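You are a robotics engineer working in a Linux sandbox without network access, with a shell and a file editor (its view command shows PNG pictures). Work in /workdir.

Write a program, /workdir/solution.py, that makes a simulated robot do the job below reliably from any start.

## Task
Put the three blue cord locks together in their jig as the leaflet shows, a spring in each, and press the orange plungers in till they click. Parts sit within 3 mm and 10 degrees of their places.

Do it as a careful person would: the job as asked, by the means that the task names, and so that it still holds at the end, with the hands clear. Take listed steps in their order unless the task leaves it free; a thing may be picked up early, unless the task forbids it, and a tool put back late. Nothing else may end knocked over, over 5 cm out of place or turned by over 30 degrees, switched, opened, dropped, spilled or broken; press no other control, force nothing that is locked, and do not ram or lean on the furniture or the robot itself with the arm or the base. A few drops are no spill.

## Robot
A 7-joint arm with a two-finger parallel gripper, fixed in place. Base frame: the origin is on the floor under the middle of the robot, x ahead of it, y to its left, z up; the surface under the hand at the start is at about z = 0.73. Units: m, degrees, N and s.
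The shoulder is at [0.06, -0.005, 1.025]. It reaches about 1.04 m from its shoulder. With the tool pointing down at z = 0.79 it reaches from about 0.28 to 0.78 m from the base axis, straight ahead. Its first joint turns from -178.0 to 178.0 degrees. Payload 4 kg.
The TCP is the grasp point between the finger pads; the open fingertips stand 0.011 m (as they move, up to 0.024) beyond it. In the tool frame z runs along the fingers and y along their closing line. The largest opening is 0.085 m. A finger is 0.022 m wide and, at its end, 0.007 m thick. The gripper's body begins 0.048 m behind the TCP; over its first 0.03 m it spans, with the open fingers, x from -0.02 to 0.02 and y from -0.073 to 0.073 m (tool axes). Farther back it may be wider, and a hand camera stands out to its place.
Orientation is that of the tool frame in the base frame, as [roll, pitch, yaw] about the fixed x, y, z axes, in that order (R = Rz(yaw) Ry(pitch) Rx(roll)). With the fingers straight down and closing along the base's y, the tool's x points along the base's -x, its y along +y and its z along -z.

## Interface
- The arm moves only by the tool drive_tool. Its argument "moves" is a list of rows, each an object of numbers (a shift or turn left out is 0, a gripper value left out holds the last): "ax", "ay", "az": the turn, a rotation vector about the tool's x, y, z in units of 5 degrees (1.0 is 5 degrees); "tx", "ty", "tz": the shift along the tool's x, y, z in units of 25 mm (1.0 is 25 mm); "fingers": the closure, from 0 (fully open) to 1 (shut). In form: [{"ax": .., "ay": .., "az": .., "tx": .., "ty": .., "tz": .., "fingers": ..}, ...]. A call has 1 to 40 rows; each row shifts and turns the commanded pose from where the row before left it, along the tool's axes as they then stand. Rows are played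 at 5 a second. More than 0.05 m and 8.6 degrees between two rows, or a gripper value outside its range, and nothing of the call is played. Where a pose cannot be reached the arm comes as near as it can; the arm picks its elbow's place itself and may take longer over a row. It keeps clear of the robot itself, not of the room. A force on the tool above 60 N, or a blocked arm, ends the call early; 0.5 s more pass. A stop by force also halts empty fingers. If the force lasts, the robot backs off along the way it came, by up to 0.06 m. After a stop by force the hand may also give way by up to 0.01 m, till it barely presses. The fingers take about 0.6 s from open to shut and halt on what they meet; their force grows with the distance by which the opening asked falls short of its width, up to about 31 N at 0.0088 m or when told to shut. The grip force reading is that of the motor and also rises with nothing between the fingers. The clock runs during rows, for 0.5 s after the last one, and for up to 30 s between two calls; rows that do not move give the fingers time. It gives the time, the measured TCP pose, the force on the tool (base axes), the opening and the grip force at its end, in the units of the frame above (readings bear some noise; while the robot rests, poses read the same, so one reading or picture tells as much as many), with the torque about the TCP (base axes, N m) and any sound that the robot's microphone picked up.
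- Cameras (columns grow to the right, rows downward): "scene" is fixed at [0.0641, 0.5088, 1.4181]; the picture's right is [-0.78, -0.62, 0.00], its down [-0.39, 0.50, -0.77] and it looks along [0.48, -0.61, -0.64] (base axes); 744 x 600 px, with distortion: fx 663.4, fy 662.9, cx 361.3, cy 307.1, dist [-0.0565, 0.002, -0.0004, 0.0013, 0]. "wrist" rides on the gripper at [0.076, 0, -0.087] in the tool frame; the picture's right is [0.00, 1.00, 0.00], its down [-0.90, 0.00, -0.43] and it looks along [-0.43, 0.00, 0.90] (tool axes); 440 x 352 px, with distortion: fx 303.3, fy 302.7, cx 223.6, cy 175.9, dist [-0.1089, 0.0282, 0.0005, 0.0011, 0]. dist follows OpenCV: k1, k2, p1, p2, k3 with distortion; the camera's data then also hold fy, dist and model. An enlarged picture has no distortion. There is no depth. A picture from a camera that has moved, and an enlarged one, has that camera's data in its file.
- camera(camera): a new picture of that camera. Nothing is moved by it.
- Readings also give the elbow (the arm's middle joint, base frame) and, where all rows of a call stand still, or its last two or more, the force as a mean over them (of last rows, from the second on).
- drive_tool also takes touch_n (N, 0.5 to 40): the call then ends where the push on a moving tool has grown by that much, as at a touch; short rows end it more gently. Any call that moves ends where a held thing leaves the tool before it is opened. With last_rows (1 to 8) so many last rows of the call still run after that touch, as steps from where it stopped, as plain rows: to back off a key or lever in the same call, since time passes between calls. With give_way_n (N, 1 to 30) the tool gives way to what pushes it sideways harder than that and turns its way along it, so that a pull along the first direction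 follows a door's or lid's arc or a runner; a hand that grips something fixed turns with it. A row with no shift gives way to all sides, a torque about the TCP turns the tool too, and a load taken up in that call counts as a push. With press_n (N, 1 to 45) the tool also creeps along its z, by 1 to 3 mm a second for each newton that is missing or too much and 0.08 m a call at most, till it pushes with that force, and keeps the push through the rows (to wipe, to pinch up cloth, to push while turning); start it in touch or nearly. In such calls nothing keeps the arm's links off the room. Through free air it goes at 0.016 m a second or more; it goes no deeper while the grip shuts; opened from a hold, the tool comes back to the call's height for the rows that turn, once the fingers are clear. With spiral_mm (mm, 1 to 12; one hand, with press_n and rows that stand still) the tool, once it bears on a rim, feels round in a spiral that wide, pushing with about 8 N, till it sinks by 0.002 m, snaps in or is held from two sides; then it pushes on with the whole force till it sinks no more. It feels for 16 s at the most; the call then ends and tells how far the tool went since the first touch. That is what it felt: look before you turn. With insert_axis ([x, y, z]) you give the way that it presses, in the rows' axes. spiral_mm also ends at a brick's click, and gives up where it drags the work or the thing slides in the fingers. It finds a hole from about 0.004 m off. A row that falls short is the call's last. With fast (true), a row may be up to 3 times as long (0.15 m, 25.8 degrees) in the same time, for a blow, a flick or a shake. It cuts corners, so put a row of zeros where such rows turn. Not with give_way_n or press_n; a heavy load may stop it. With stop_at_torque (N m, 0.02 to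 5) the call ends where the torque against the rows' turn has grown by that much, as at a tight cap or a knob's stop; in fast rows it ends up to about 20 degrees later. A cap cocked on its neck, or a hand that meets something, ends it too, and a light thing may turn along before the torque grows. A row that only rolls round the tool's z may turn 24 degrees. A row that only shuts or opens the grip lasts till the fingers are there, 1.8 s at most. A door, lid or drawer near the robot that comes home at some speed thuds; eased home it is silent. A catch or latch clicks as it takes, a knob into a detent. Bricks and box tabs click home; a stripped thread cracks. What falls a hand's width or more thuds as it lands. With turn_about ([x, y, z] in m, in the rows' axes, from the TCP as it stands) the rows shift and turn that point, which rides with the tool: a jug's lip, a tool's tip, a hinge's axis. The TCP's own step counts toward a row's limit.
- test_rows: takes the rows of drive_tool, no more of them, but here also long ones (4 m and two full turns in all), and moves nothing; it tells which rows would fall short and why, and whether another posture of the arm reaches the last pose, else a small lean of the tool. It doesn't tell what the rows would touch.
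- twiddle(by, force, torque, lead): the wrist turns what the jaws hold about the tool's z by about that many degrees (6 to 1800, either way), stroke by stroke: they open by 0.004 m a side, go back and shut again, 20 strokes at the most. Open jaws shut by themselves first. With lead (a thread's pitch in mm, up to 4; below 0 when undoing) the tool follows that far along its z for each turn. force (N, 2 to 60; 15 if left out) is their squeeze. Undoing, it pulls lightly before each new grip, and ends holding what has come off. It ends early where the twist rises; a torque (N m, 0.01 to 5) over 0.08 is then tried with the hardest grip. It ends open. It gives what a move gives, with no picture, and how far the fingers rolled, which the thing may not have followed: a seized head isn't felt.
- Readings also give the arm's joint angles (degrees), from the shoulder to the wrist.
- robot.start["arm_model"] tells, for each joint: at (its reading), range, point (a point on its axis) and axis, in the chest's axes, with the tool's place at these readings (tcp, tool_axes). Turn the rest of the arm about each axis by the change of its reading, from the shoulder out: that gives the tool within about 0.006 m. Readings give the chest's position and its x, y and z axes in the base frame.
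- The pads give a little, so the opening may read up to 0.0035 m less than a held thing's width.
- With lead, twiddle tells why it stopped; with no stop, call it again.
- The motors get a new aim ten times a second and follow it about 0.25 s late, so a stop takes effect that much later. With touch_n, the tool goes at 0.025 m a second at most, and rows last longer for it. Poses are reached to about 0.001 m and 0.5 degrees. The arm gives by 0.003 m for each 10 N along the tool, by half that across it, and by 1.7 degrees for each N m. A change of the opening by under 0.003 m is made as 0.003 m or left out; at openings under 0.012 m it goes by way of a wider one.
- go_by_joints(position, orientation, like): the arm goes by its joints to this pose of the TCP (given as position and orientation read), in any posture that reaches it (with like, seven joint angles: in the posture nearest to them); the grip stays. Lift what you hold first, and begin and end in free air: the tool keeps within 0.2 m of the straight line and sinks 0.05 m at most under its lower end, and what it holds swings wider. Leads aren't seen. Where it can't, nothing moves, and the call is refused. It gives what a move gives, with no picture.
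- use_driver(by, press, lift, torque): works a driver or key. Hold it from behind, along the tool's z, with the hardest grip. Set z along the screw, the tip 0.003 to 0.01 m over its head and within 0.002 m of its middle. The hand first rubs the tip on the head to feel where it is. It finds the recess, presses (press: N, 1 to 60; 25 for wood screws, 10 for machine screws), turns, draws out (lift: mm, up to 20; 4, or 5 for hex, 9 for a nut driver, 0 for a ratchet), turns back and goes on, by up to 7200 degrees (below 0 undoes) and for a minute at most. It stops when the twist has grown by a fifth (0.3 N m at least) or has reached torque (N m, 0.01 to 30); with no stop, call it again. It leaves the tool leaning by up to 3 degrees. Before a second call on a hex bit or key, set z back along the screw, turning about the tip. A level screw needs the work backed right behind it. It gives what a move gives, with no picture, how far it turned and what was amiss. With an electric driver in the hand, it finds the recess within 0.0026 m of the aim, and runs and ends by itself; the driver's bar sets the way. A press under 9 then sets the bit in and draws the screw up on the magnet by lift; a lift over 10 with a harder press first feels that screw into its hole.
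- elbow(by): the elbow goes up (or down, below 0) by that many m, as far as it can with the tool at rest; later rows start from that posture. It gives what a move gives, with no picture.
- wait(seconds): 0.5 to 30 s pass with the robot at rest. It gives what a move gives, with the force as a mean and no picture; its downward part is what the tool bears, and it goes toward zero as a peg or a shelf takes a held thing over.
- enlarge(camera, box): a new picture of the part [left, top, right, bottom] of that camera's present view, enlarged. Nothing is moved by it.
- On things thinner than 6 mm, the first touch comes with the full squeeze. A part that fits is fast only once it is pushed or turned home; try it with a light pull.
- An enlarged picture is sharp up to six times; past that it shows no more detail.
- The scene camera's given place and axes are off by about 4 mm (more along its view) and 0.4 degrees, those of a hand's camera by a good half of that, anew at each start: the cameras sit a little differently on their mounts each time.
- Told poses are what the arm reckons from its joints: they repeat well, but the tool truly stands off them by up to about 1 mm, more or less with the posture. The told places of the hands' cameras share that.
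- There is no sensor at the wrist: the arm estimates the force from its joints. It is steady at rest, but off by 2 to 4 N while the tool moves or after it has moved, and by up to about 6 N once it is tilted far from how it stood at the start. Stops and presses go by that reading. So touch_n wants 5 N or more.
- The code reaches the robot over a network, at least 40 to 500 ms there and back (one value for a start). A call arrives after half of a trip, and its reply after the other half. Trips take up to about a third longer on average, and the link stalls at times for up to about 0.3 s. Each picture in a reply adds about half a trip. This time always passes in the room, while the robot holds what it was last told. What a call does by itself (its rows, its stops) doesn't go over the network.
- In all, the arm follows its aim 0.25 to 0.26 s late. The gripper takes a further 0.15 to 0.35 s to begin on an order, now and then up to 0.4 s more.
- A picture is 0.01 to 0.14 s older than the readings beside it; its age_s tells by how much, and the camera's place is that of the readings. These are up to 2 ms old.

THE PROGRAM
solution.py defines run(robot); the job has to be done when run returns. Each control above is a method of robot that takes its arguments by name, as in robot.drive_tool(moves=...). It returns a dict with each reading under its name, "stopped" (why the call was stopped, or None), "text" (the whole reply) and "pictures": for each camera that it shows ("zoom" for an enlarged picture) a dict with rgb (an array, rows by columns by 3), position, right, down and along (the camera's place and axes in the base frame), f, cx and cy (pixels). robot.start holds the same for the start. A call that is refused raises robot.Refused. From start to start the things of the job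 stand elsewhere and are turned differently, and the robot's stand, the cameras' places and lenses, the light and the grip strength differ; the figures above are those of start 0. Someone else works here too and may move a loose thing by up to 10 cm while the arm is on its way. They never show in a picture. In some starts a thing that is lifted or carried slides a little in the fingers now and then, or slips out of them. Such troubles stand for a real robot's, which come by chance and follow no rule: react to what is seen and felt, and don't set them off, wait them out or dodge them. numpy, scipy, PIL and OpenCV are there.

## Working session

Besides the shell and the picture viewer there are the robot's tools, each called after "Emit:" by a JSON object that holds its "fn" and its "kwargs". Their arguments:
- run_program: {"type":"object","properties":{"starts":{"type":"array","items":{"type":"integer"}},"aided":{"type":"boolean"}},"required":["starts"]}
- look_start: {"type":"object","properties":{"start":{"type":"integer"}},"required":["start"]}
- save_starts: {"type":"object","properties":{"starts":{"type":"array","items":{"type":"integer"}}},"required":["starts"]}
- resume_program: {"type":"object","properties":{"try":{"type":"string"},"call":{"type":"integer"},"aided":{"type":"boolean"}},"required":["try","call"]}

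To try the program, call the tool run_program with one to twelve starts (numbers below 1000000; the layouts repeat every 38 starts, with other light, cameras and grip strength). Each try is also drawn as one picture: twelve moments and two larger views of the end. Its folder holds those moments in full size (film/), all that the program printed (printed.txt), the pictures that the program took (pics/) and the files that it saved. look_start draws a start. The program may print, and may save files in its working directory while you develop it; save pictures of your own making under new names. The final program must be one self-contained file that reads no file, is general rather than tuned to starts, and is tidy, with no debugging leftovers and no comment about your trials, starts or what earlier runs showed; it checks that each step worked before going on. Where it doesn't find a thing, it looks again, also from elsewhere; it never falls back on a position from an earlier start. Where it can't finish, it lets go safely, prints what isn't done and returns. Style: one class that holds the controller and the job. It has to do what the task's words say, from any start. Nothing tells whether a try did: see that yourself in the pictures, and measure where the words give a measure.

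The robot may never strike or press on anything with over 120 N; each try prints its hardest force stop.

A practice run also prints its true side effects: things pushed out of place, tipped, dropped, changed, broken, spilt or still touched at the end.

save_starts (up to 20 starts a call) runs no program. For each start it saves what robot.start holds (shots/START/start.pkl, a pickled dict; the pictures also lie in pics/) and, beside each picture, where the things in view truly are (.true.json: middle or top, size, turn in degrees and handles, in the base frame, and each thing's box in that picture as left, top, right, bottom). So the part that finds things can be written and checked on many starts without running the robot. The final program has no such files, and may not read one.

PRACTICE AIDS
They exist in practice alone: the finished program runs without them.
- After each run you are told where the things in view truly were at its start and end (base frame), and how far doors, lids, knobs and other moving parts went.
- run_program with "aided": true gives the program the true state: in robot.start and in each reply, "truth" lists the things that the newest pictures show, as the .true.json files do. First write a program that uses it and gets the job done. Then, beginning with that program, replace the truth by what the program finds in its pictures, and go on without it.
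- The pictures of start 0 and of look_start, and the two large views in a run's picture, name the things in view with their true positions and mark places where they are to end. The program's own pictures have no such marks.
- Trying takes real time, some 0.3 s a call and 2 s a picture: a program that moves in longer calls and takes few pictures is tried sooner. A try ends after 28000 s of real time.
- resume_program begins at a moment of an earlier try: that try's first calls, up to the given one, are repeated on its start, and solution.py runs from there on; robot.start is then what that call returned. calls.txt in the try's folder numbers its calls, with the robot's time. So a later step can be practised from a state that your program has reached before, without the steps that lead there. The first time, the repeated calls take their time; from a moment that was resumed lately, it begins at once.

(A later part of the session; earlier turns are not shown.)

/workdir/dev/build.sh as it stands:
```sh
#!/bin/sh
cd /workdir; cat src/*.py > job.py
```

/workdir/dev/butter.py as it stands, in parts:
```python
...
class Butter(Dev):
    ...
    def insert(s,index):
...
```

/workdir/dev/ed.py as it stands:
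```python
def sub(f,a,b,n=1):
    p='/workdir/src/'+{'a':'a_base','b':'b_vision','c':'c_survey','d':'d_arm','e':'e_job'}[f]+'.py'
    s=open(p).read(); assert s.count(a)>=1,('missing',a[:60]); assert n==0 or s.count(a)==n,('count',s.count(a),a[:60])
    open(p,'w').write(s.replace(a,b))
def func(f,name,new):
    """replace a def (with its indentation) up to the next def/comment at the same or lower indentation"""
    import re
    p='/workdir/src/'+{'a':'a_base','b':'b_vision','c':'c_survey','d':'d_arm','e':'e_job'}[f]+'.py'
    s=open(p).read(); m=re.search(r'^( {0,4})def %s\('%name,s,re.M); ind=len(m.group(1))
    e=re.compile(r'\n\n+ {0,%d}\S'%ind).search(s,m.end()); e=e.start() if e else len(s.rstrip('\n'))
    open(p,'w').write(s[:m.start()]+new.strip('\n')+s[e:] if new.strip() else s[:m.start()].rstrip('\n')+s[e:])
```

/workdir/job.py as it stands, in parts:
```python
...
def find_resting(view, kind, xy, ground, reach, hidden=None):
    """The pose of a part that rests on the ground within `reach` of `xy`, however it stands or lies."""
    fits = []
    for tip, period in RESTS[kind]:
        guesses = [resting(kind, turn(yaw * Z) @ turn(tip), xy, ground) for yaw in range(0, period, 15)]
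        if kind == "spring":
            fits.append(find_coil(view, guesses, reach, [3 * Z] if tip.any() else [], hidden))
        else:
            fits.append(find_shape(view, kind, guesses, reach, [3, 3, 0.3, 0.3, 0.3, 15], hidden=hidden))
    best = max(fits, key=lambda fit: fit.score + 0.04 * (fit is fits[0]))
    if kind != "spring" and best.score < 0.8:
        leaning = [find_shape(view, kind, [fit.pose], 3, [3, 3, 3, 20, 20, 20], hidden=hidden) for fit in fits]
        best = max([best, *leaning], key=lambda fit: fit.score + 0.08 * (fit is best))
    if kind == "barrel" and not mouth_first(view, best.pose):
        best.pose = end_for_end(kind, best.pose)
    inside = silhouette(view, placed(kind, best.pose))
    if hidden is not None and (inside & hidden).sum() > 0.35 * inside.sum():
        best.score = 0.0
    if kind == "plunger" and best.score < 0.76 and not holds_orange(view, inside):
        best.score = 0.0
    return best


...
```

```bash
cd /workdir; sed -n 1,450p src/e_job.py
```

```text
# ---------------------------------------------------------------------------------------------
# The job
# ---------------------------------------------------------------------------------------------

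class CordLockJob:
    """The controller and the job. A step that fails raises RuntimeError and is tried anew."""

    def __init__(self, robot):
        self.robot = robot
        self.snaps = 0
        self.take_readings(robot.start)
        self.optics = robot.start["pictures"]["wrist"]
        self.told_camera = np.linalg.inv(self.tool) @ view_of(self.optics).camera
        self.mount = np.eye(4)  # the camera's true pose in its told one
        self.jig = self.leaflet = None
        self.fixed_heights = np.full(MAP_SHAPE, TABLE, np.float32)
        self.clutter, self.bare = np.zeros(MAP_SHAPE, bool), np.zeros(MAP_SHAPE, bool)
        self.parts = []  # the loose parts
        self.duds = []  # spots that a close look found empty
        self.locks = [{}, {}, {}]  # for each socket, the poses of the parts in it
        self.clicked = set()
        self.held = None
        self.last_seen = []  # places from which a part has gone
        self.losses = []  # all such places since the last survey
        self.failed_grasps = []
        self.tries = Counter()

    # ----- Moving -----

    def take_readings(self, reply):
        axes = Rotation.from_euler("xyz", reply["orientation"], degrees=True).as_matrix()
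        self.tool = pose_of(1000 * np.array(reply["position"]), axes)
        self.width = 1000 * reply["width"]
        self.force = np.array(reply["contact_force"])
        self.joints = reply["joint angles"]
        self.snaps += bool(re.search(r"heard:.*(snap|click)", reply["text"]))

    def play(self, rows, **options):
        """Plays rows until they end or one call is stopped; tells whether it was."""
        for first in range(0, len(rows), 40):
            reply = self.robot.drive_tool(moves=rows[first:first + 40], **options)
            self.take_readings(reply)
            if self.held and self.width < self.held.width - 8:
                self.last_seen.append(Record(kind=self.held.kind, xy=self.held_pose()[:2, 3]))
                kind, self.held = self.held.kind, None
                raise RuntimeError(f"the {kind} left the fingers")
            if reply["stopped"]:
                return True
        return False

    def follow(self, poses, **options):
        """Plays one row for each pose; tells whether the move was stopped."""
        rows = []
        for before, after in zip([self.tool, *poses], poses):
            step = np.linalg.inv(before) @ after
            rotation = Rotation.from_matrix(step[:3, :3]).as_rotvec(degrees=True)
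            rows.append(dict(zip(("tx", "ty", "tz", "ax", "ay", "az"), map(float, [*step[:3, 3] / 25, *rotation / 5]))))
        return self.play(rows, **options)

    def straight(self, goal, step=20.0, **options):
        return self.follow(between(self.tool, goal, step), **options)

    def settle(self, goal, point=FINGERTIP * Z, within=0.3):
        """Brings a point of the tool's frame to where the goal has it."""
        for _ in range(4):
            miss = carried(goal, point) - carried(self.tool, point)
            if np.linalg.norm(miss) < within:
                return
            self.straight(goal)
        if np.linalg.norm(carried(goal, point) - carried(self.tool, point)) > 2.5:
            raise RuntimeError("the hand can't get to its place")

    def rise(self, by):
        self.straight(within_reach(shifted(self.tool, by * Z)), step=12)

    def set_opening(self, width):
        closure = float(np.clip(1 - width / FULL_OPENING, 0, 1))
        if abs(self.width - width) > 2:
            self.play([{"fingers": closure}])

    def unwound_yaw(self):
        """The hand's yaw, counted so that its last joint has not passed a stop."""
        base = bearing(wrist_of(self.tool))
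        return base + self.joints[6] + wrap(yaw_and_tilt(self.tool)[0] - base - self.joints[6])

    def turning_to(self, pose):
        base = bearing(wrist_of(pose))
        return abs(base + wrap(yaw_and_tilt(pose)[0] - base) - self.unwound_yaw())

    def held_pose(self):
        return self.tool @ self.held.grip

    def moving_points(self):
        """Points on the hand and on what it holds, in the tool's frame."""
        opening = int(self.width) + 1
        points = hand_points(opening - 2, opening)
        return np.vstack([points, carried(self.held.grip, POINTS[self.held.kind][::4])]) if self.held else points

    def grounds(self):
        """Height map of what a loose part can rest on."""
        return np.maximum(self.fixed_heights, np.where(self.clutter, np.float32(TABLE + 20), 0))

    def heights(self, spare, without=None):
        """Height map of all that is known, grown sideways by `spare`."""
        solids = [solid for part in self.parts if part is not without for solid in placed(part.kind, part.pose)]
        return cv2.dilate(stacked(self.grounds(), solids + self.lock_solids()), disc(spare))

    def travel_heights(self):
        """As heights, with room to spare and as if a part stood everywhere."""
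        return np.maximum(self.heights(10), TABLE + HEIGHT["barrel"]) + 10

    def travel(self, goal):
        """Goes to a pose: up as far as the way asks, across, and down."""
        heights, points = self.travel_heights(), self.moving_points()
        for failures in range(4):
            poses = swing(self.tool, self.unwound_yaw(), goal)
            needs = np.array([pose[2, 3] - headroom(heights, pose, points) for pose in poses])
            level = max(needs[needs > [pose[2, 3] for pose in poses]], default=0)
            poses = [within_reach(shifted(pose, max(level - pose[2, 3], 0) * Z)) for pose in poses]
            way = between(self.tool, poses[0], 20) + [poses[0]] * 2 * bool(level > self.tool[2, 3] + 2)
            for pose in poses[1:] + [poses[-1]] * 2 * bool(level > goal[2, 3] + 2):
                way += between(way[-1], pose, 45)
            if self.follow(way + between(way[-1], goal, 15)):
                self.rise(25)
            elif np.abs(self.tool - goal)[:3, 3].max() < 5 and np.abs(self.tool - goal)[:3, :3].max() < 0.06:
                return
            elif failures == 1:
                self.unfold()
        raise RuntimeError("the hand can't get to its place")

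    def unfold(self):
        """Takes the arm, high over the table, into its plain posture with the elbow up."""
        angle, roll = bearing(self.tool[:3, 3]), 90.0 * (np.sign(self.joints[6]) or 1)
        home = np.array([*SHOULDER[:2], TABLE + 330]) + 420 * turn(angle * Z)[:, 0]
        if self.tool[2, 3] < TABLE + 220:
            self.rise(60)
            self.straight(pose_of(home, self.tool[:3, :3]), step=35)
        self.take_readings(self.robot.go_by_joints(
            position=(home / 1000).tolist(), orientation=[180.0, 0.0, float(wrap(angle + roll))],
            like=[float(angle), 20.0, 0.0, 85.0, 0.0, 75.0, float(roll)]))

    # ----- Looking -----

    def enlarge(self, window):
        """A view of part of the wrist camera's picture, with what the hand hides in it."""
        view = view_of(self.robot.enlarge(camera="wrist", box=[int(edge) for edge in window])["pictures"]["zoom"])
        view.told, view.camera = view.camera, view.camera @ self.mount
        half = self.width / 2
        fingers = [carried(self.tool, box(*spans)) for spans in finger_boxes(half, half)]
        held = placed(self.held.kind, self.held_pose()) if self.held else []
        scale = scale_at(view, self.tool[:3, 3])
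        view.fingers = grown(silhouette(view, fingers), 0.5 * scale)
        view.hidden = grown(silhouette(view, fingers + held), 1.5 * scale)
        return view

    def camera_pose(self):
        return self.tool @ self.told_camera @ self.mount

    def pixel_of(self, point):
        """Where a point is in the wrist camera's own picture, and the pixels per mm there."""
        x, y, z = carried(np.linalg.inv(self.camera_pose()), point)
        ray, (k1, k2) = np.array([x, y]) / max(z, 1), self.optics["dist"][:2]
        stretch = 1 + k1 * (ray @ ray) + k2 * (ray @ ray) ** 2
        return self.optics["f"] * stretch * ray + [self.optics["cx"], self.optics["cy"]], self.optics["f"] / max(z, 1)

    def zoom(self, point, size):
        """A close view, `size` high, of a point."""
        pixel, scale = self.pixel_of(point)
        whole = np.array(self.optics["rgb"].shape[1::-1])
        span = whole * np.clip(size * scale / whole[1], 0.125, 1)
        corner = np.clip(pixel - span / 2, 0, whole - span)
        return self.enlarge([*corner, *(corner + span)])

    def wide_view(self, window=(0, 0, 440, 352)):
        view = self.enlarge(window)
        self.hide_known(view)
        return view

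    def lock_solids(self):
        return [solid for lock in self.locks for kind, pose in lock.items() for solid in placed(kind, pose)]

    def hide_known(self, view):
        solids = self.lock_solids() + ([] if self.leaflet is None else [leaflet_solid(self.leaflet)])
        view.hidden = view.hidden | grown(silhouette(view, solids), 3)

    def vantage(self, point, distance, yaw, slant):
        """The tool's pose for a view of a point, `slant` off the vertical, clear of the fingers."""
        above = float(np.clip(25 - slant, 0, 14))
        ray = turn(above * Y) @ self.told_camera[:3, 2]
        axes = tool_axes(yaw, np.degrees(np.arctan2(-ray[0], ray[2])) - slant)
        return pose_of(point - axes @ (self.told_camera[:3, 3] + distance * ray), axes)

    def look_at(self, point, distance, slants=(24, -22), yaws=()):
        """Takes the camera to the handiest place from which it sees a point, with one of the yaws if it can."""
        heights, points = self.travel_heights(), self.moving_points()
        others = [self.unwound_yaw(), *(bearing(point) + np.arange(-150, 151, 15))]
        options = []
        for (i, yaw), (j, slant), extra in product(enumerate([*yaws, *others]), enumerate(slants), (0, 40, 90)):
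            pose = self.vantage(point, distance + extra, yaw, slant)
            if reachable(pose, 3) and headroom(heights, pose, points) > 0:
                options.append((self.turning_to(pose) + 500 * (i >= len(yaws)) + 150 * j + 2 * extra, pose))
        if not options:
            raise RuntimeError("the camera can't get a view")
        self.travel(min(options, key=lambda option: option[0])[1])

    def survey(self, shift=0.0):
        """Wide views from an arc of stations over the table."""
        side = np.sign(wrap(self.unwound_yaw() - bearing(self.tool[:3, 3]))) or 1
        stations = np.linspace(-36, 36, 5) if not shift else np.linspace(-45, 45, 6)
        views = []
        for angle in stations[::1 if bearing(self.tool[:3, 3]) < 0 else -1]:
            axes = tool_axes(angle + 90 * side, 15)
            camera = np.array([*SHOULDER[:2], TABLE + 420]) + (550 + shift) * turn(angle * Z)[:, 0]
            self.travel(pose_of(camera - axes @ self.told_camera[:3, 3], axes))
            views += [self.wide_view((left, 0, left + 275, 220)) for left in (0, 165)]
        return views

    def find_jig(self):
        """Finds the jig and the leaflet behind it; returns the survey's views."""
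        self.unfold()
        for shift in (0, -40, 30):
            views = self.survey(shift)
            for jig in jig_candidates(views)[:4]:
                self.leaflet = find_leaflet(views, jig)
                if self.leaflet is None:
                    continue
                self.fixed_heights = leaflet_heights(self.leaflet)
                if self.calibrate(jig):
                    self.fixed_heights = stacked(self.fixed_heights, jig_solids(self.jig))
                    for view in views:
                        view.camera = view.told @ self.mount
                        self.hide_known(view)
                    return views
            self.leaflet = None
        raise RuntimeError("the jig was not found")

    def calibrate(self, jig):
        """Measures the jig's pose and the camera's mount together, from views on several sides."""
        along = heading(jig[:3, 0])
        along += 180 * round((self.unwound_yaw() - along) / 180)
        quarter = -90 * np.sign(along - bearing(jig[:3, 3]))
        views, mount = [], self.mount
        for quarters, distance, slant in ((0, 330, 5), (0, 190, 24), (1, 200, -10), (2, 190, 24), (2, 330, 5)):
            try:
                self.look_at(jig[:3, 3], distance, [slant, -22], [along + quarters * quarter])
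            except RuntimeError:
                continue
            views += [(index, self.zoom(middle("socket", socket_pose(jig, index)), 64)) for index in range(3)]
            if len(views) == 3 and len(socket_sights(views, jig, mount, 10)) < 2:
                return False
        for reach in (10, 3):
            sights = socket_sights(views, jig, mount, reach)
            if len(sights) < 5:
                return False
            mount, jig = fit_mount(sights, jig)
        self.mount, self.jig = mount, jig
        return True

    # ----- Keeping track of the loose parts -----

    def known_at(self, kind, xy, within=14):
        return next((part for part in self.parts
                     if part.kind == kind and np.linalg.norm(middle(kind, part.pose)[:2] - xy[:2]) < within), None)

    def missing(self, kind):
        return 3 - sum(kind in lock for lock in self.locks) - sum(part.kind == kind for part in self.parts)

    def forget(self, part):
        self.parts = [other for other in self.parts if other is not part]

    def examine(self, kind, point, ground, reach, view=None):
        """A close look for a part near a point over that ground, or on what else is there; its pose, or None."""
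        view = view or self.zoom(point, 2 * reach + HEIGHT[kind] + 16)
        hidden, grounds = view.hidden | silhouette(view, self.lock_solids()), self.grounds()

        def fit_on(level, centre, within):
            fit = find_resting(view, kind, on_level(view, project(view, centre), centre[2] + level - ground),
                               level, within, hidden)
            fit.worth = fit.score - 0.06 * (map_value(grounds, middle(kind, fit.pose)) != level)
            return fit

        best = fit_on(ground, point, reach)
        if SURE[kind] - 0.15 < best.score and best.worth < 0.85:
            centre = middle(kind, best.pose)
            levels = set(map_value(grounds, centre + box((-14, 14), (-14, 14), (0, 0), step=4)).tolist())
            others = [fit_on(level, centre, 6) for level in levels if level != ground and level <= TABLE + 20]
            best = max([best, *others], key=lambda fit: fit.worth)
        return best.pose if best.score > SURE[kind] else None

    def measure(self, part):
        """A new close look at a known part; its pose, or None."""
        lowest = carried(part.pose, POINTS[part.kind])[:, 2].min()
        if part.kind == "spring" and lowest > RIM - 15:
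            return self.find_lodged(self.nearest_lock(part.pose[:2, 3]))
        ground = min((TABLE, PLATE, PLATE + SOCKET_DEPTH), key=lambda level: abs(level - lowest))
        return self.examine(part.kind, middle(part.kind, part.pose), ground, 12)

    def enter(self, kind, pose):
        """Notes a loose part, unless that sight has already misled twice."""
        centre = middle(kind, pose)
        self.forget(self.known_at(kind, centre, 10))
        if sum(loss.kind == kind and np.linalg.norm(loss.xy - centre[:2]) < 5 for loss in self.losses) < 2:
            self.parts.append(Record(kind=kind, pose=pose))

    def check_spot(self, spot, from_here=False):
        """Looks closely at a spot and notes it as a part or as a dud."""
        ground = min(float(map_value(self.fixed_heights, spot.xy)), PLATE)
        point = np.array([*spot.xy, ground + HEIGHT[spot.kind] / 2])
        if not from_here:
            try:
                self.look_at(point, 230)
            except RuntimeError:
                return
        pose = self.examine(spot.kind, point, ground, 14)
        if pose is None:
            self.duds.append(spot)
        else:
            self.enter(spot.kind, pose)

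    def is_new(self, spot):
        tried = any(dud.kind == spot.kind and np.linalg.norm(dud.xy - spot.xy) < 8 for dud in self.duds)
        return not tried and not self.known_at(spot.kind, spot.xy, 18)

    def ranked(self, spots):
        """The spots that may be parts, the likeliest first."""
        def promise(spot):
            surroundings = spot.xy + oval(35, 35, 0, 2)[:, :2]
            distance = np.linalg.norm(spot.xy - self.jig[:2, 3])
            openness = 0.3 + map_value(self.bare, surroundings).mean()
            return spot.strength * openness / (1 + 2 * map_value(cluttered, spot.xy)) / (1 + (distance / 350) ** 4)

        cluttered = ~grown(~self.clutter, 4)
        return sorted(spots, key=promise, reverse=True)

    def spots_in_view(self):
        return self.ranked(read_table([self.wide_view()], self.jig).spots)

    def gather(self, spots, patience):
        """Looks closely at spots until all parts are known or so many looks were in vain."""
        for kind in KINDS:
            limit = len(self.duds) + patience
            for spot in spots:
                if spot.kind == kind and self.missing(kind) > 0 and len(self.duds) < limit and self.is_new(spot):
                    self.check_spot(spot)

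    def scan_jig(self):
        """Looks for springs on and beside the jig, where wide views don't show them."""
        along = heading(self.jig[:3, 0])
        for offset in (-87, -29, 29, 87):
            if self.missing("spring") <= 0:
                return
            point = carried(self.jig, [offset, 0, 8])
            self.look_at(point, 240, yaws=[along + turn_by for turn_by in range(0, 360, 90)])
            view = self.zoom(point, 105)
            for _ in range(3):
                pose = self.examine("spring", point, PLATE, 42, view)
                if pose is None:
                    break
                self.enter("spring", pose)
                view.hidden = view.hidden | grown(silhouette(view, placed("spring", pose)), 4)

    def take_stock(self, views, patience):
        """Maps the table and finds the loose parts from a survey's views."""
        table = read_table(views, self.jig)
        self.clutter, self.bare = table.clutter, table.bare
        spots = self.ranked(table.spots)
        self.gather(spots, 2)
        self.scan_jig()
        self.gather(spots, patience)

    def look_round(self, xy, radius):
        """Notes what has come to stand near a place since it was last seen."""
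        spots = [spot for spot in self.spots_in_view()
                 if spot.strength > 0.25 and np.linalg.norm(spot.xy - xy[:2]) < radius]
        for spot in [spot for spot in spots if self.is_new(spot)][:3]:
            self.check_spot(spot, from_here=True)

    def search_near(self, gone):
        """Looks for a part around the place from which it has gone."""
        self.set_opening(FULL_OPENING)
        self.duds = []
        self.look_at(np.array([*gone.xy, TABLE]), 380, slants=(8, -10, -25))
        self.gather(self.spots_in_view(), 3)
        if gone.kind == "spring" and np.linalg.norm(gone.xy - self.jig[:2, 3]) < 220:
            self.scan_jig()

    # ----- Picking up and putting down -----

    def plan_grasp(self, part):
        """The best way to take a part, or None."""
        options = []
        for spare, gap, penalty in ((7, 8, 0), (4, 6, 1), (2, 4, 2), (1, 3, 3.5)):
            if any(option.cost < penalty for option in options):
                break
            for grasp in grasps(part.kind, part.pose, self.heights(spare, without=part), gap):
                grasp.cost += penalty + self.turning_to(grasp.tool) / 300
                grasp.cost += abs(wrap(yaw_and_tilt(grasp.tool)[0] - bearing(grasp.tool[:3, 3]))) / 400
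                grasp.cost += 3 * sum(np.linalg.norm(carried(tool, PAD_MARKS) - carried(grasp.tool, PAD_MARKS)) < 12
                                      for tool in self.failed_grasps)
                options.append(grasp)
        return min(options, key=lambda option: option.cost, default=None)

    def view_part(self, part, grasp):
        """Measures a part anew from two places over its grasp; tells whether it is still there."""
        heights, points = self.travel_heights(), self.moving_points()
        yaw, tilt = yaw_and_tilt(grasp.tool)
        axes, rays = tool_axes(yaw, max(tilt, -5)), []
        for back, aside in ((145, 45), (95, 0)):
            centre = middle(part.kind, part.pose)
            options = [pose_of(centre + axes @ [0, side * aside, -back], axes) for side in (1, -1)]
            options = [shifted(pose, max(-headroom(heights, pose, points), 0) * Z) for pose in options]
            options = [pose for pose in options if reachable(pose)]
            if options:
                self.travel(min(options, key=lambda pose: np.linalg.norm(pose[:3, 3] - SHOULDER) + 5 * pose[2, 3]))
            else:
                self.look_at(centre, back + 100)
            if aside:
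                self.look_round(centre, 80)
            pose = self.measure(part)
            if pose is None and rays:
                self.look_at(centre, 190, yaws=[yaw])
                pose = self.measure(part)
            if pose is not None:
                part.pose, camera = pose, self.camera_pose()[:3, 3]
                rays.append((camera, unit(middle(part.kind, pose) - camera)))
        if len(rays) == 2:
            self.correct_height(part, *crossing(*rays))
        return pose is not None

    def correct_height(self, part, point, miss):
        """Moves a part that may be propped on something to where two lines of sight to it cross."""
        change = point - middle(part.kind, part.pose)
        beside_something = map_value(self.heights(15, without=part), point) > TABLE
        if beside_something and miss < 1.5 and 3.5 < abs(change[2]) < 25 and point[2] > TABLE + 4:
            part.pose = shifted(part.pose, change)

    def pick(self, part, grasp):
        """Takes a part in the hand and lifts it; returns the grasp that was used."""
        self.set_opening(FULL_OPENING)
        for _ in range(3):
            if not self.view_part(part, grasp):
                self.lose(part)
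            viewed, grasp = grasp, self.plan_grasp(part)
            if grasp is None:
                raise RuntimeError(f"the fingers have no room at a {part.kind}")
            if np.abs(viewed.tool - grasp.tool)[:3, :3].max() < 0.6:
                break
        self.failed_grasps.append(grasp.tool)  # until it has worked
        self.set_opening(grasp.width + 2 * grasp.gap)
```

```bash
cd /workdir; sed -n 451,870p src/e_job.py
```

```text
        above = shifted(grasp.tool, (GRIP_DEPTH[part.kind] + 16) * Z)
        self.travel(above)
        self.settle(above, within=0.5)
        for _ in range(2):
            if not self.straight(grasp.tool, step=4, touch_n=8):
                self.settle(grasp.tool, within=0.5)
                break
        if self.tool[2, 3] > grasp.tool[2, 3] + 2.5:
            raise RuntimeError(f"the fingers met something at a {part.kind}")
        self.set_opening(0)
        if not -4.5 < self.width - grasp.width < 2.5:
            self.set_opening(grasp.width + 2 * grasp.gap)
            self.rise(35)
            self.lose(part)
        grip = np.linalg.inv(self.tool) @ grasp.part
        grip[1, 3] -= middle(part.kind, grip)[1]
        self.held = Record(kind=part.kind, grip=grip, first_grip=grip, width=grasp.width,
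                           tilt=yaw_and_tilt(self.tool)[1])
        self.forget(part)
        self.rise(30)
        self.failed_grasps.pop()
        return grasp

    def lose(self, part):
        """Gives up on the known place of a part, so that it is looked for."""
        self.forget(part)
        self.losses.append(Record(kind=part.kind, xy=middle(part.kind, part.pose)[:2]))
        self.last_seen.append(self.losses[-1])
        raise RuntimeError(f"a {part.kind} is not where it was")

    def measure_grip(self):
        """Measures how the held part sits between the pads, where it may have slid; tells whether it could."""
        kind, axes = self.held.kind, self.tool[:3, :3]
        guess = self.tool @ self.held.first_grip
        view = self.zoom(middle(kind, guess), HEIGHT[kind] + 22)
        if kind == "spring":
            fit = find_coil(view, [guess], 8, [5 * axes[:, 1]])
        else:
            fit = fit_outline(view, kind, guess, [1.5, 0.7, 0.5, 0.7, 1.2, 4], axes, view.fingers)
            turned = [tipped(kind, guess, angle * axes[:, 1]) for angle in range(-30, 31, 10)]
            for start, slack, lead in ((guess, [3, 0.7, 3, 0.7, 3, 4], 0.03),
                                       (match_shape(view, kind, turned, 10)[0].pose, [4, 0.7, 5, 0.7, 12, 4], 0.1)):
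                slid = fit_outline(view, kind, start, slack, axes, view.fingers)
                if (slid.score > fit.score + lead
                        and colour_covered(view, kind, slid.pose) > 0.96 * colour_covered(view, kind, fit.pose)):
                    fit = slid
        seen = fit.score > SURE[kind] - 0.14 * (kind == "spring")
        if seen:
            # A picture tells distance only roughly, and a part doesn't slide up into the hand by itself.
            sight = unit(middle(kind, fit.pose) - view.camera[:3, 3])
            risen = (middle(kind, guess) - middle(kind, fit.pose)) @ axes[:, 2]
            self.held.grip = np.linalg.inv(self.tool) @ shifted(fit.pose, np.clip(1.2 * risen, 0, 5) * sight)
        return seen

    def tilt_for(self, rest):
        """The hand's tilt that gives the held part that lean; one held by its ends stays as it lay."""
        if self.held.width == HEIGHT[self.held.kind]:
            return self.held.tilt
        return wrap(rest - lean_of(tool_axes(0) @ self.held.grip[:3, 2], 0))

    def free_place(self, rest):
        """The tool's pose that puts the held part, with that lean, on a free and handy piece of table."""
        kind, grip = self.held.kind, self.held.grip
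        heights = self.heights(12)
        free = room_map(self.bare & (self.heights(0) <= TABLE))
        spots = self.jig[:2, 3] + np.mgrid[-200:201:20, -300:301:20].reshape(2, -1).T
        way = np.linalg.norm(spots - self.tool[:2, 3], axis=1) + np.linalg.norm(spots - self.jig[:2, 3], axis=1)
        costs = way / 2 + 8 * np.maximum(60 - map_value(free, spots), 0) + 10 * awkwardness(spots)
        tilt = self.tilt_for(rest)
        hand = hand_points(self.held.width, self.held.width + 14)
        for spot in spots[np.argsort(costs)][:60]:
            options = []
            for offset in range(-135, 136, 15):
                axes = tool_axes(bearing(spot) + offset, tilt)
                tool = resting(kind, axes @ grip[:3, :3], spot, TABLE) @ np.linalg.inv(grip)
                if (map_value(free, spot) > 25 and reachable(tool, 10) and reachable(shifted(tool, 70 * Z), 10)
                        and headroom(heights, tool, hand) > -1):
                    sideways = abs(abs(offset) - 90) * (3 if abs(rest) > 25 or abs(tilt) > 35 else 0.2)
                    options.append((self.turning_to(tool) + sideways, tool))
            if options:
                return min(options, key=lambda option: option[0])[1]
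        raise RuntimeError("there is no free place on the table")

    def put_down(self, rest=0.0):
        """Sets the held part on the table with that lean."""
        kind = self.held.kind
        self.measure_grip()
        for _ in range(3):
            goal = self.free_place(rest)
            self.travel(shifted(goal, 70 * Z))
            self.look_round(carried(goal, FINGERTIP * Z), 90)
            pose = goal @ self.held.grip
            if map_value(self.heights(20), middle(kind, pose)) <= TABLE:
                break
        self.measure_grip()
        axes = tool_axes(yaw_and_tilt(goal)[0], np.clip(self.tilt_for(rest), -42, 60))
        pose = resting(kind, axes @ self.held.grip[:3, :3], middle(kind, pose), TABLE)
        goal = pose @ np.linalg.inv(self.held.grip)
        self.straight(shifted(goal, 22 * Z), step=12)
        self.settle(shifted(goal, 22 * Z), within=0.6)
        self.straight(shifted(goal, -0.8 * Z), step=2, touch_n=6)
        self.parts.append(Record(kind=kind, pose=pose))
        self.release(14)

    def release(self, room):
        width, self.held = self.held.width, None
        self.set_opening(width + room)
        self.rise(30)

    def plan_drag(self, part):
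        """The tool's pose with the shut fingertips on a part and the shift that gives it most room, or None."""
        tight, hand = self.heights(0, without=part), hand_points(0, 0)
        room = room_map(tight <= TABLE)
        points = carried(part.pose, POINTS[part.kind])
        highest = points[points[:, 2] > points[:, 2].max() - 1]
        top = max(0.6 * highest + 0.4 * highest.mean(0), key=partial(map_value, room)) + 0.5 * Z
        shares = np.linspace(0, 1, 9)

        def cost(shift):
            way = points + shares[:, None, None] * shift
            rubbing = np.maximum(map_value(tight, way) - way[..., 2], 0).mean()
            return 150 * rubbing - min(map_value(room, top + shift), 50) + awkwardness(top + shift)

        tools = []
        for yaw, tilt in product(range(0, 360, 15), (0, -20, 20, -40, 40)):
            turned = hand @ tool_axes(yaw, tilt).T
            tip = turned[turned[:, 2] < turned[:, 2].min() + 0.5].mean(0)
            tools.append((abs(tilt), pose_of(top - tip, tool_axes(yaw, tilt))))
        tools = [tool for _, tool in sorted(tools, key=lambda entry: 20 * entry[0] + self.turning_to(entry[1]))]
        shifts = sorted(oval(40, 40, 0, 2)[::2], key=cost)[:12]
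        for shift, heights, tool in product(shifts, [self.heights(spare, without=part) for spare in (3, 1)], tools):
            way = [shifted(tool, share * shift) for share in shares] + [shifted(tool, 30 * Z)]
            if all(reachable(pose, 4) and headroom(heights, pose, hand) > -0.5 for pose in way):
                return tool, shift
        return None

    def drag(self, part, tool, shift):
        """Draws a part by its top out of a place where the fingers have no room."""
        self.set_opening(0)
        self.travel(shifted(tool, 25 * Z))
        self.settle(shifted(tool, 8 * Z), within=0.5)
        self.forget(part)
        self.last_seen.append(Record(kind=part.kind, xy=(middle(part.kind, part.pose) + shift)[:2]))
        if self.straight(shifted(tool, -12 * Z), step=2, touch_n=6):
            self.straight(shifted(self.tool, -2 * Z))
            self.straight(shifted(self.tool, shift), step=4, touch_n=20)
        self.rise(30)

    # ----- Assembling -----

    def jig_yaws(self):
        return heading(self.jig[:3, 0]) + np.array([0, 180])

    def upright_hand(self, point):
        """The tool's pose with the fingertips at a point, pointing down and closing across the jig."""
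        return min((pose_of(point + FINGERTIP * Z, tool_axes(yaw)) for yaw in self.jig_yaws()), key=self.turning_to)

    def nearest_lock(self, xy):
        return min(range(3), key=lambda index: np.linalg.norm(xy - socket_pose(self.jig, index)[:2, 3]))

    def seat(self, kind, index):
        """The pose in which a part belongs in a lock."""
        pose = self.locks[index].get("barrel", socket_pose(self.jig, index))
        return pose_of([*pose[:2, 3], SEAT[kind]], turn(heading(pose[:3, 0]) * Z))

    def find_seated(self, kind, index):
        """The pose of a barrel or plunger in a lock, or None."""
        seat = self.seat(kind, index)
        view = self.zoom(carried(seat, 24 * Z), 56)
        fit = find_shape(view, "seated " + kind, [seat], 3, [1.5, 1.5, 0.4, 0.3, 0.3, 2], hidden=view.hidden)
        there = fit.score > SURE[kind] and np.linalg.norm(fit.pose[:3, 3] - seat[:3, 3]) < 4
        return fit.pose if there and (kind == "plunger" or mouth_first(view, fit.pose)) else None

    def find_spring(self, index):
        """The pose of the spring in a barrel, or None."""
        seat = self.seat("spring", index)
        # A lean along the barrel's wide side does no harm: the plunger sets the spring upright.
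        poses = [pose for lean in range(-22, 23, 11) for pose in spun(tipped("spring", seat, lean * seat[:3, 1]), 60)]
        fit = match_coil(self.zoom(carried(seat, 16 * Z), 26), poses, 2.5)[0]
        return fit.pose if fit.score > SURE["spring"] else None

    def find_lodged(self, index):
        """The pose of a spring that has lodged across a barrel's mouth, or None."""
        seat = self.seat("spring", index)
        mouth = shifted(seat, (RIM - 5 - seat[2, 3]) * Z)
        poses = [tipped("spring", mouth, lean * seat[:3, 0]) for lean in (-65, -45, -30, 30, 45, 65)]
        poses.append(tipped("spring", shifted(mouth, 2.5 * Z), 90 * seat[:3, 0]))
        fit = find_coil(self.zoom(carried(mouth, 8 * Z), 38), poses, 6, [8 * Z, 5 * seat[:3, 0]])
        return fit.pose if fit.score > SURE["spring"] else None

    def check_lock(self, kind, index):
        """Looks whether a part is in its place in a lock, and notes what it saw."""
        if kind == "spring":
            self.set_opening(40)
            self.look_at(carried(self.seat(kind, index), 16 * Z), 180, [3, -6], self.jig_yaws())
            pose = self.find_spring(index)
            if pose is None and (lodged := self.find_lodged(index)) is not None:
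                self.enter(kind, lodged)
        else:
            self.look_at(carried(self.seat(kind, index), 24 * Z), 185, [22, -20], self.jig_yaws())
            pose = self.find_seated(kind, index)
        lock = {other: self.locks[index][other] for other in KINDS[:KINDS.index(kind)]}
        self.locks[index] = lock if pose is None else {**self.locks[index], kind: pose}
        return pose is not None

    def tool_for(self, pose):
        """The tool's pose that has the held part at an upright pose, or turned by half a turn from it."""
        grip = self.held.grip
        if self.held.kind == "spring":
            across = unit(np.cross(grip[:3, 2], -Y))
            grip = pose_of(grip[:3, 3], np.c_[across, np.cross(grip[:3, 2], across), grip[:3, 2]])
        options = [pose @ pose_of(axes=turn(yaw * Z)) @ np.linalg.inv(grip) for yaw in (0, 180)]
        return min(options, key=lambda tool: self.turning_to(tool) + 1000 * (not reachable(tool)))

    def grip_is_fit(self):
        """Whether enough of the held part stands out, straight enough, to go into the jig."""
        kind = self.held.kind
        hand = carried(np.linalg.inv(self.held.grip), hand_points(self.held.width, self.held.width))
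        needed = {"barrel": SOCKET_DEPTH + 2, "spring": 3.5, "plunger": RIM - SEAT["plunger"] + 1}[kind]
        return hand[:, 2].min() > needed and -self.held.grip[2, 2] > np.cos(np.radians(25))

    def insert(self, index):
        """Puts the held part into a lock and lets go of it there."""
        kind = self.held.kind
        mouth = PLATE + SOCKET_DEPTH if kind == "barrel" else RIM
        seat = self.seat(kind, index)
        self.travel(within_reach(self.tool_for(shifted(seat, (mouth + 55 - seat[2, 3]) * Z))))
        if not self.measure_grip() or not self.grip_is_fit():
            raise RuntimeError(f"the {kind} sits badly in the fingers")
        if kind == "barrel":
            centre = find_socket(self.zoom(middle("socket", seat), 50), seat, 3)
        elif (barrel := self.find_seated("barrel", index)) is not None:
            centre = middle("barrel", barrel)
        else:
            centre = None
            self.last_seen.append(Record(kind="barrel", xy=seat[:2, 3]))
        if centre is None:
            raise RuntimeError(f"the place for the {kind} is not as it should be")
        seat[:2, 3] = centre[:2]
        offsets = [(0, 0), (0, 0), (1.8, 0), (-1.8, 0), (0, 1.3), (0, -1.3), (3.5, 0), (-3.5, 0)]
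        for offset in offsets[:2 if kind == "spring" else None]:
            aim = seat @ pose_of([*offset, 0])
            over = shifted(aim, (mouth + 5 - aim[2, 3]) * Z)
            self.straight(self.tool_for(over), step=12)
            if not self.measure_grip() or not self.grip_is_fit():
                raise RuntimeError(f"the {kind} sits badly in the fingers")
            self.settle(self.tool_for(over), self.held.grip[:3, 3])
            snaps = self.snaps
            if self.lower_into(aim):
                if kind == "plunger" and self.snaps > snaps:
                    self.clicked.add(index)
                self.last_seen.append(Record(kind=kind, xy=seat[:2, 3]))
                self.release(10)
                return
        self.last_seen.append(Record(kind=kind, xy=seat[:2, 3]))
        raise RuntimeError(f"the {kind} does not go in")

    def lower_into(self, seat):
        """Lowers the held part till it is home, or a spring as far as the fingers can go; else draws it out."""
        kind, goal = self.held.kind, self.tool_for(seat)
        if kind == "spring":
            fingers = carried(goal, hand_points(self.held.width, self.held.width))
            goal = shifted(goal, (RIM + 1.5 - fingers[:, 2].min()) * Z)
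        start = self.tool
        for push in (6, 9):
            self.straight(shifted(goal, (0 if kind == "spring" else -2) * Z), step=2, touch_n=push)
            if self.tool[2, 3] < goal[2, 3] + (1 if kind == "spring" else 2.5 if push == 6 else 6):
                return True
        self.straight(start, step=4)
        return False

    def press(self, index):
        """Pushes a plunger down with the shut fingertips till it clicks."""
        if not self.check_lock("plunger", index):
            raise RuntimeError("a plunger is not in its barrel")
        goal = self.upright_hand(carried(self.locks[index]["plunger"], HEIGHT["plunger"] * Z))
        self.set_opening(0)
        self.travel(within_reach(shifted(goal, 14 * Z)))
        self.settle(shifted(goal, 6 * Z), within=0.5)
        unloaded, snaps = self.force[2], self.snaps
        self.straight(shifted(goal, -4 * Z), step=1.5, touch_n=8)
        for _ in range(25):
            if self.snaps > snaps or self.force[2] - unloaded > 32:
                break
            self.play([{"tz": 1.5 / 25}])
        if self.snaps > snaps:
            self.clicked.add(index)
        self.rise(30)

    # ----- The order of the work -----

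    def begin(self):
        self.take_stock(self.find_jig(), 8)

    def in_the_way(self, part):
        along, across, _ = carried(np.linalg.inv(self.jig), middle(part.kind, part.pose))
        return abs(along) < 90 and abs(across) < (30 if part.kind == "spring" else 38)

    def choose(self, kind):
        """The part to handle next and its grasp: one that is on the jig, one of that kind, or one beside such."""
        wanted = [part for part in self.parts if part.kind == kind]
        beside = [part for part in self.parts if part.kind != kind
                  and any(np.linalg.norm(part.pose[:2, 3] - other.pose[:2, 3]) < 70 for other in wanted)]
        for group in ([part for part in self.parts if self.in_the_way(part)], wanted, beside):
            plans = []
            for part in sorted(group, key=lambda part: np.linalg.norm(part.pose[:2, 3] - self.jig[:2, 3])):
                grasp = self.plan_grasp(part)
                if grasp and grasp.cost < 22:
                    plans.append((part, grasp))
                    if grasp.cost < 3:
                        break
            if plans:
                return min(plans, key=lambda plan: plan[1].cost)
        return None

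    def follow_up(self, gone):
        """Finds a part again that was let go or lost: in the lock that it was over, or else around there."""
        index = self.nearest_lock(gone.xy)
        lock, over_it = self.locks[index], np.linalg.norm(gone.xy - socket_pose(self.jig, index)[:2, 3]) < 27
        if over_it and len(lock) >= KINDS.index(gone.kind):
            if self.check_lock(gone.kind, index) and gone.kind not in lock:
                return
        if self.missing(gone.kind) > 0:
            self.search_near(gone)

    def look_again(self, kind):
        """Looks for the parts of a kind in the locks and then all over the table."""
        self.tries[kind] += 1
        for index, lock in enumerate(self.locks):
            if len(lock) == KINDS.index(kind) and self.check_lock(kind, index):
                return
        self.set_opening(FULL_OPENING)
        self.duds, self.parts, self.losses = [], [], []
        self.take_stock(self.survey((0, -40, 30)[self.tries[kind] % 3]), 10 * self.tries[kind])

    def advance(self, kind, index):
        """One step toward having a part of that kind in a lock."""
        choice = self.choose(kind)
        if choice is None:
            self.make_room(kind)
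            return
        grasp = self.pick(*choice)
        if self.held.kind == kind and grasp.direct:
            self.insert(index)
        else:
            self.put_down(grasp.rest)

    def make_room(self, kind):
        """Drags a part that can't be grasped into the open, or else looks for one that can."""
        for part in self.parts:
            if part.kind == kind and (plan := self.plan_drag(part)):
                self.drag(part, *plan)
                return
        self.look_again(kind)

    def next_action(self):
        """The next thing to do, or None where all is done or has been tried too often."""
        if self.jig is None:
            self.tries["jig"] += 1
            return self.begin if self.tries["jig"] <= 2 else None
        if self.last_seen:
            return partial(self.follow_up, self.last_seen.pop())
        for kind, index in product(KINDS, range(3)):
            if len(self.locks[index]) == KINDS.index(kind) and self.tries[kind, index] < 14 and self.tries[kind] < 4:
                self.tries[kind, index] += 1
                return partial(self.advance, kind, index)
        for index, lock in enumerate(self.locks):
            if "plunger" in lock and index not in self.clicked and self.tries["press", index] < 3:
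                self.tries["press", index] += 1
                return partial(self.press, index)
        return None

    def attempt(self, action):
        """Runs an action; tells whether it went through."""
        try:
            action()
        except (RuntimeError, ValueError, cv2.error, self.robot.Refused) as trouble:
            print("Setback:", trouble)
            return False
        return True

    def free_hand(self):
        """Lifts the hand clear and puts down what it holds."""
        if headroom(self.travel_heights(), self.tool, self.moving_points()) < 0:
            self.rise(30)
        if self.held:
            lean = lean_of(self.held_pose()[:3, 2], yaw_and_tilt(self.tool)[0])
            self.put_down(0.0 if abs(lean) < 45 else lean)

    def let_go(self):
        """Lowers the held part from where it is till it touches, and leaves it there."""
        lowest = carried(self.tool, self.moving_points())[:, 2].min()
        self.straight(shifted(self.tool, (TABLE - lowest) * Z), step=5, touch_n=6)
        self.last_seen.append(Record(kind=self.held.kind, xy=self.held_pose()[:2, 3]))
        self.release(14)

    def recover(self):
        if not any(self.attempt(self.free_hand) for _ in range(3)) and self.held:
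            self.attempt(self.let_go)

    def run(self):
        while action := self.next_action():
            if not self.attempt(action):
                self.recover()
        self.attempt(partial(self.rise, max(RIM + 130 - self.tool[2, 3], 0)))
        self.report()

    def report(self):
        for index, lock in enumerate(self.locks):
            lacking = [kind for kind in KINDS if kind not in lock]
            if lacking:
                print(f"Not done: lock {index + 1} lacks its {', '.join(lacking)}.")
            elif index not in self.clicked:
                print(f"Not done: lock {index + 1} was pressed but not heard to click.")
        if len(self.clicked) == 3:
            print("All three cord locks are together.")


def run(robot):
    CordLockJob(robot).run()
```

```bash
cd /workdir; python3 - <<'E'
import sys; sys.path.insert(0,'dev')
from ed import *
sub('b','best.score < 0.76 and not holds_orange','best.score < 0.62 and not holds_orange')
E
dev/build.sh; cat dev/butter.py; cat dev/devsol.py; cat runs/026_start6/printed.txt | tail -40
```

```text
"""practice only: drops parts over the jig to exercise the recovery"""
import sys
sys.path.insert(0,'/workdir/dev')
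from wrap import *
class Butter(Dev):
    def __init__(s,robot):
        super().__init__(robot); s.rng=np.random.default_rng(int(abs(s.tool[:3,3]).sum()*1000)+SEED)
        s.plan={k:s.rng.integers(3) for k in KINDS}
    def insert(s,index):
        kind=s.held.kind
        if s.plan.get(kind)==index:
            del s.plan[kind]; seat=s.seat(kind,index); mouth=PLATE+SOCKET_DEPTH if kind=='barrel' else RIM
            off=s.rng.normal(0,s.rng.choice([3,10,22]),2); xy=seat[:2,3]+off
            z=max(mouth+s.rng.uniform(15,55),map_value(s.heights(25),xy)+15)
            s.travel(within_reach(s.tool_for(pose_of([*xy,z],seat[:3,:3])))); s.play([{}]*2)
            log('  DROP',kind,index,off,round(z)); print('DROP',kind,index,off,round(z))
            s.play([{'fingers':1-(s.held.width+8)/85}]); s.play([{'fingers':1.0}])
        super().insert(index)
SEED=5
def run(robot): main(robot,Butter)
import sys
sys.path.insert(0,'/workdir/dev')
from wrap import *
def run(robot): main(robot)
DROP barrel 1 [-0.8 -3.3] 793
Setback: the barrel left the fingers
Setback: a barrel is not where it was
Setback: the barrel left the fingers
DROP spring 2 [2.7 6.9] 819
Setback: the spring left the fingers
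Setback: the plunger left the fingers
Not done: lock 3 lacks its spring, plunger.
end t1968 real 1822 cpu 147
```

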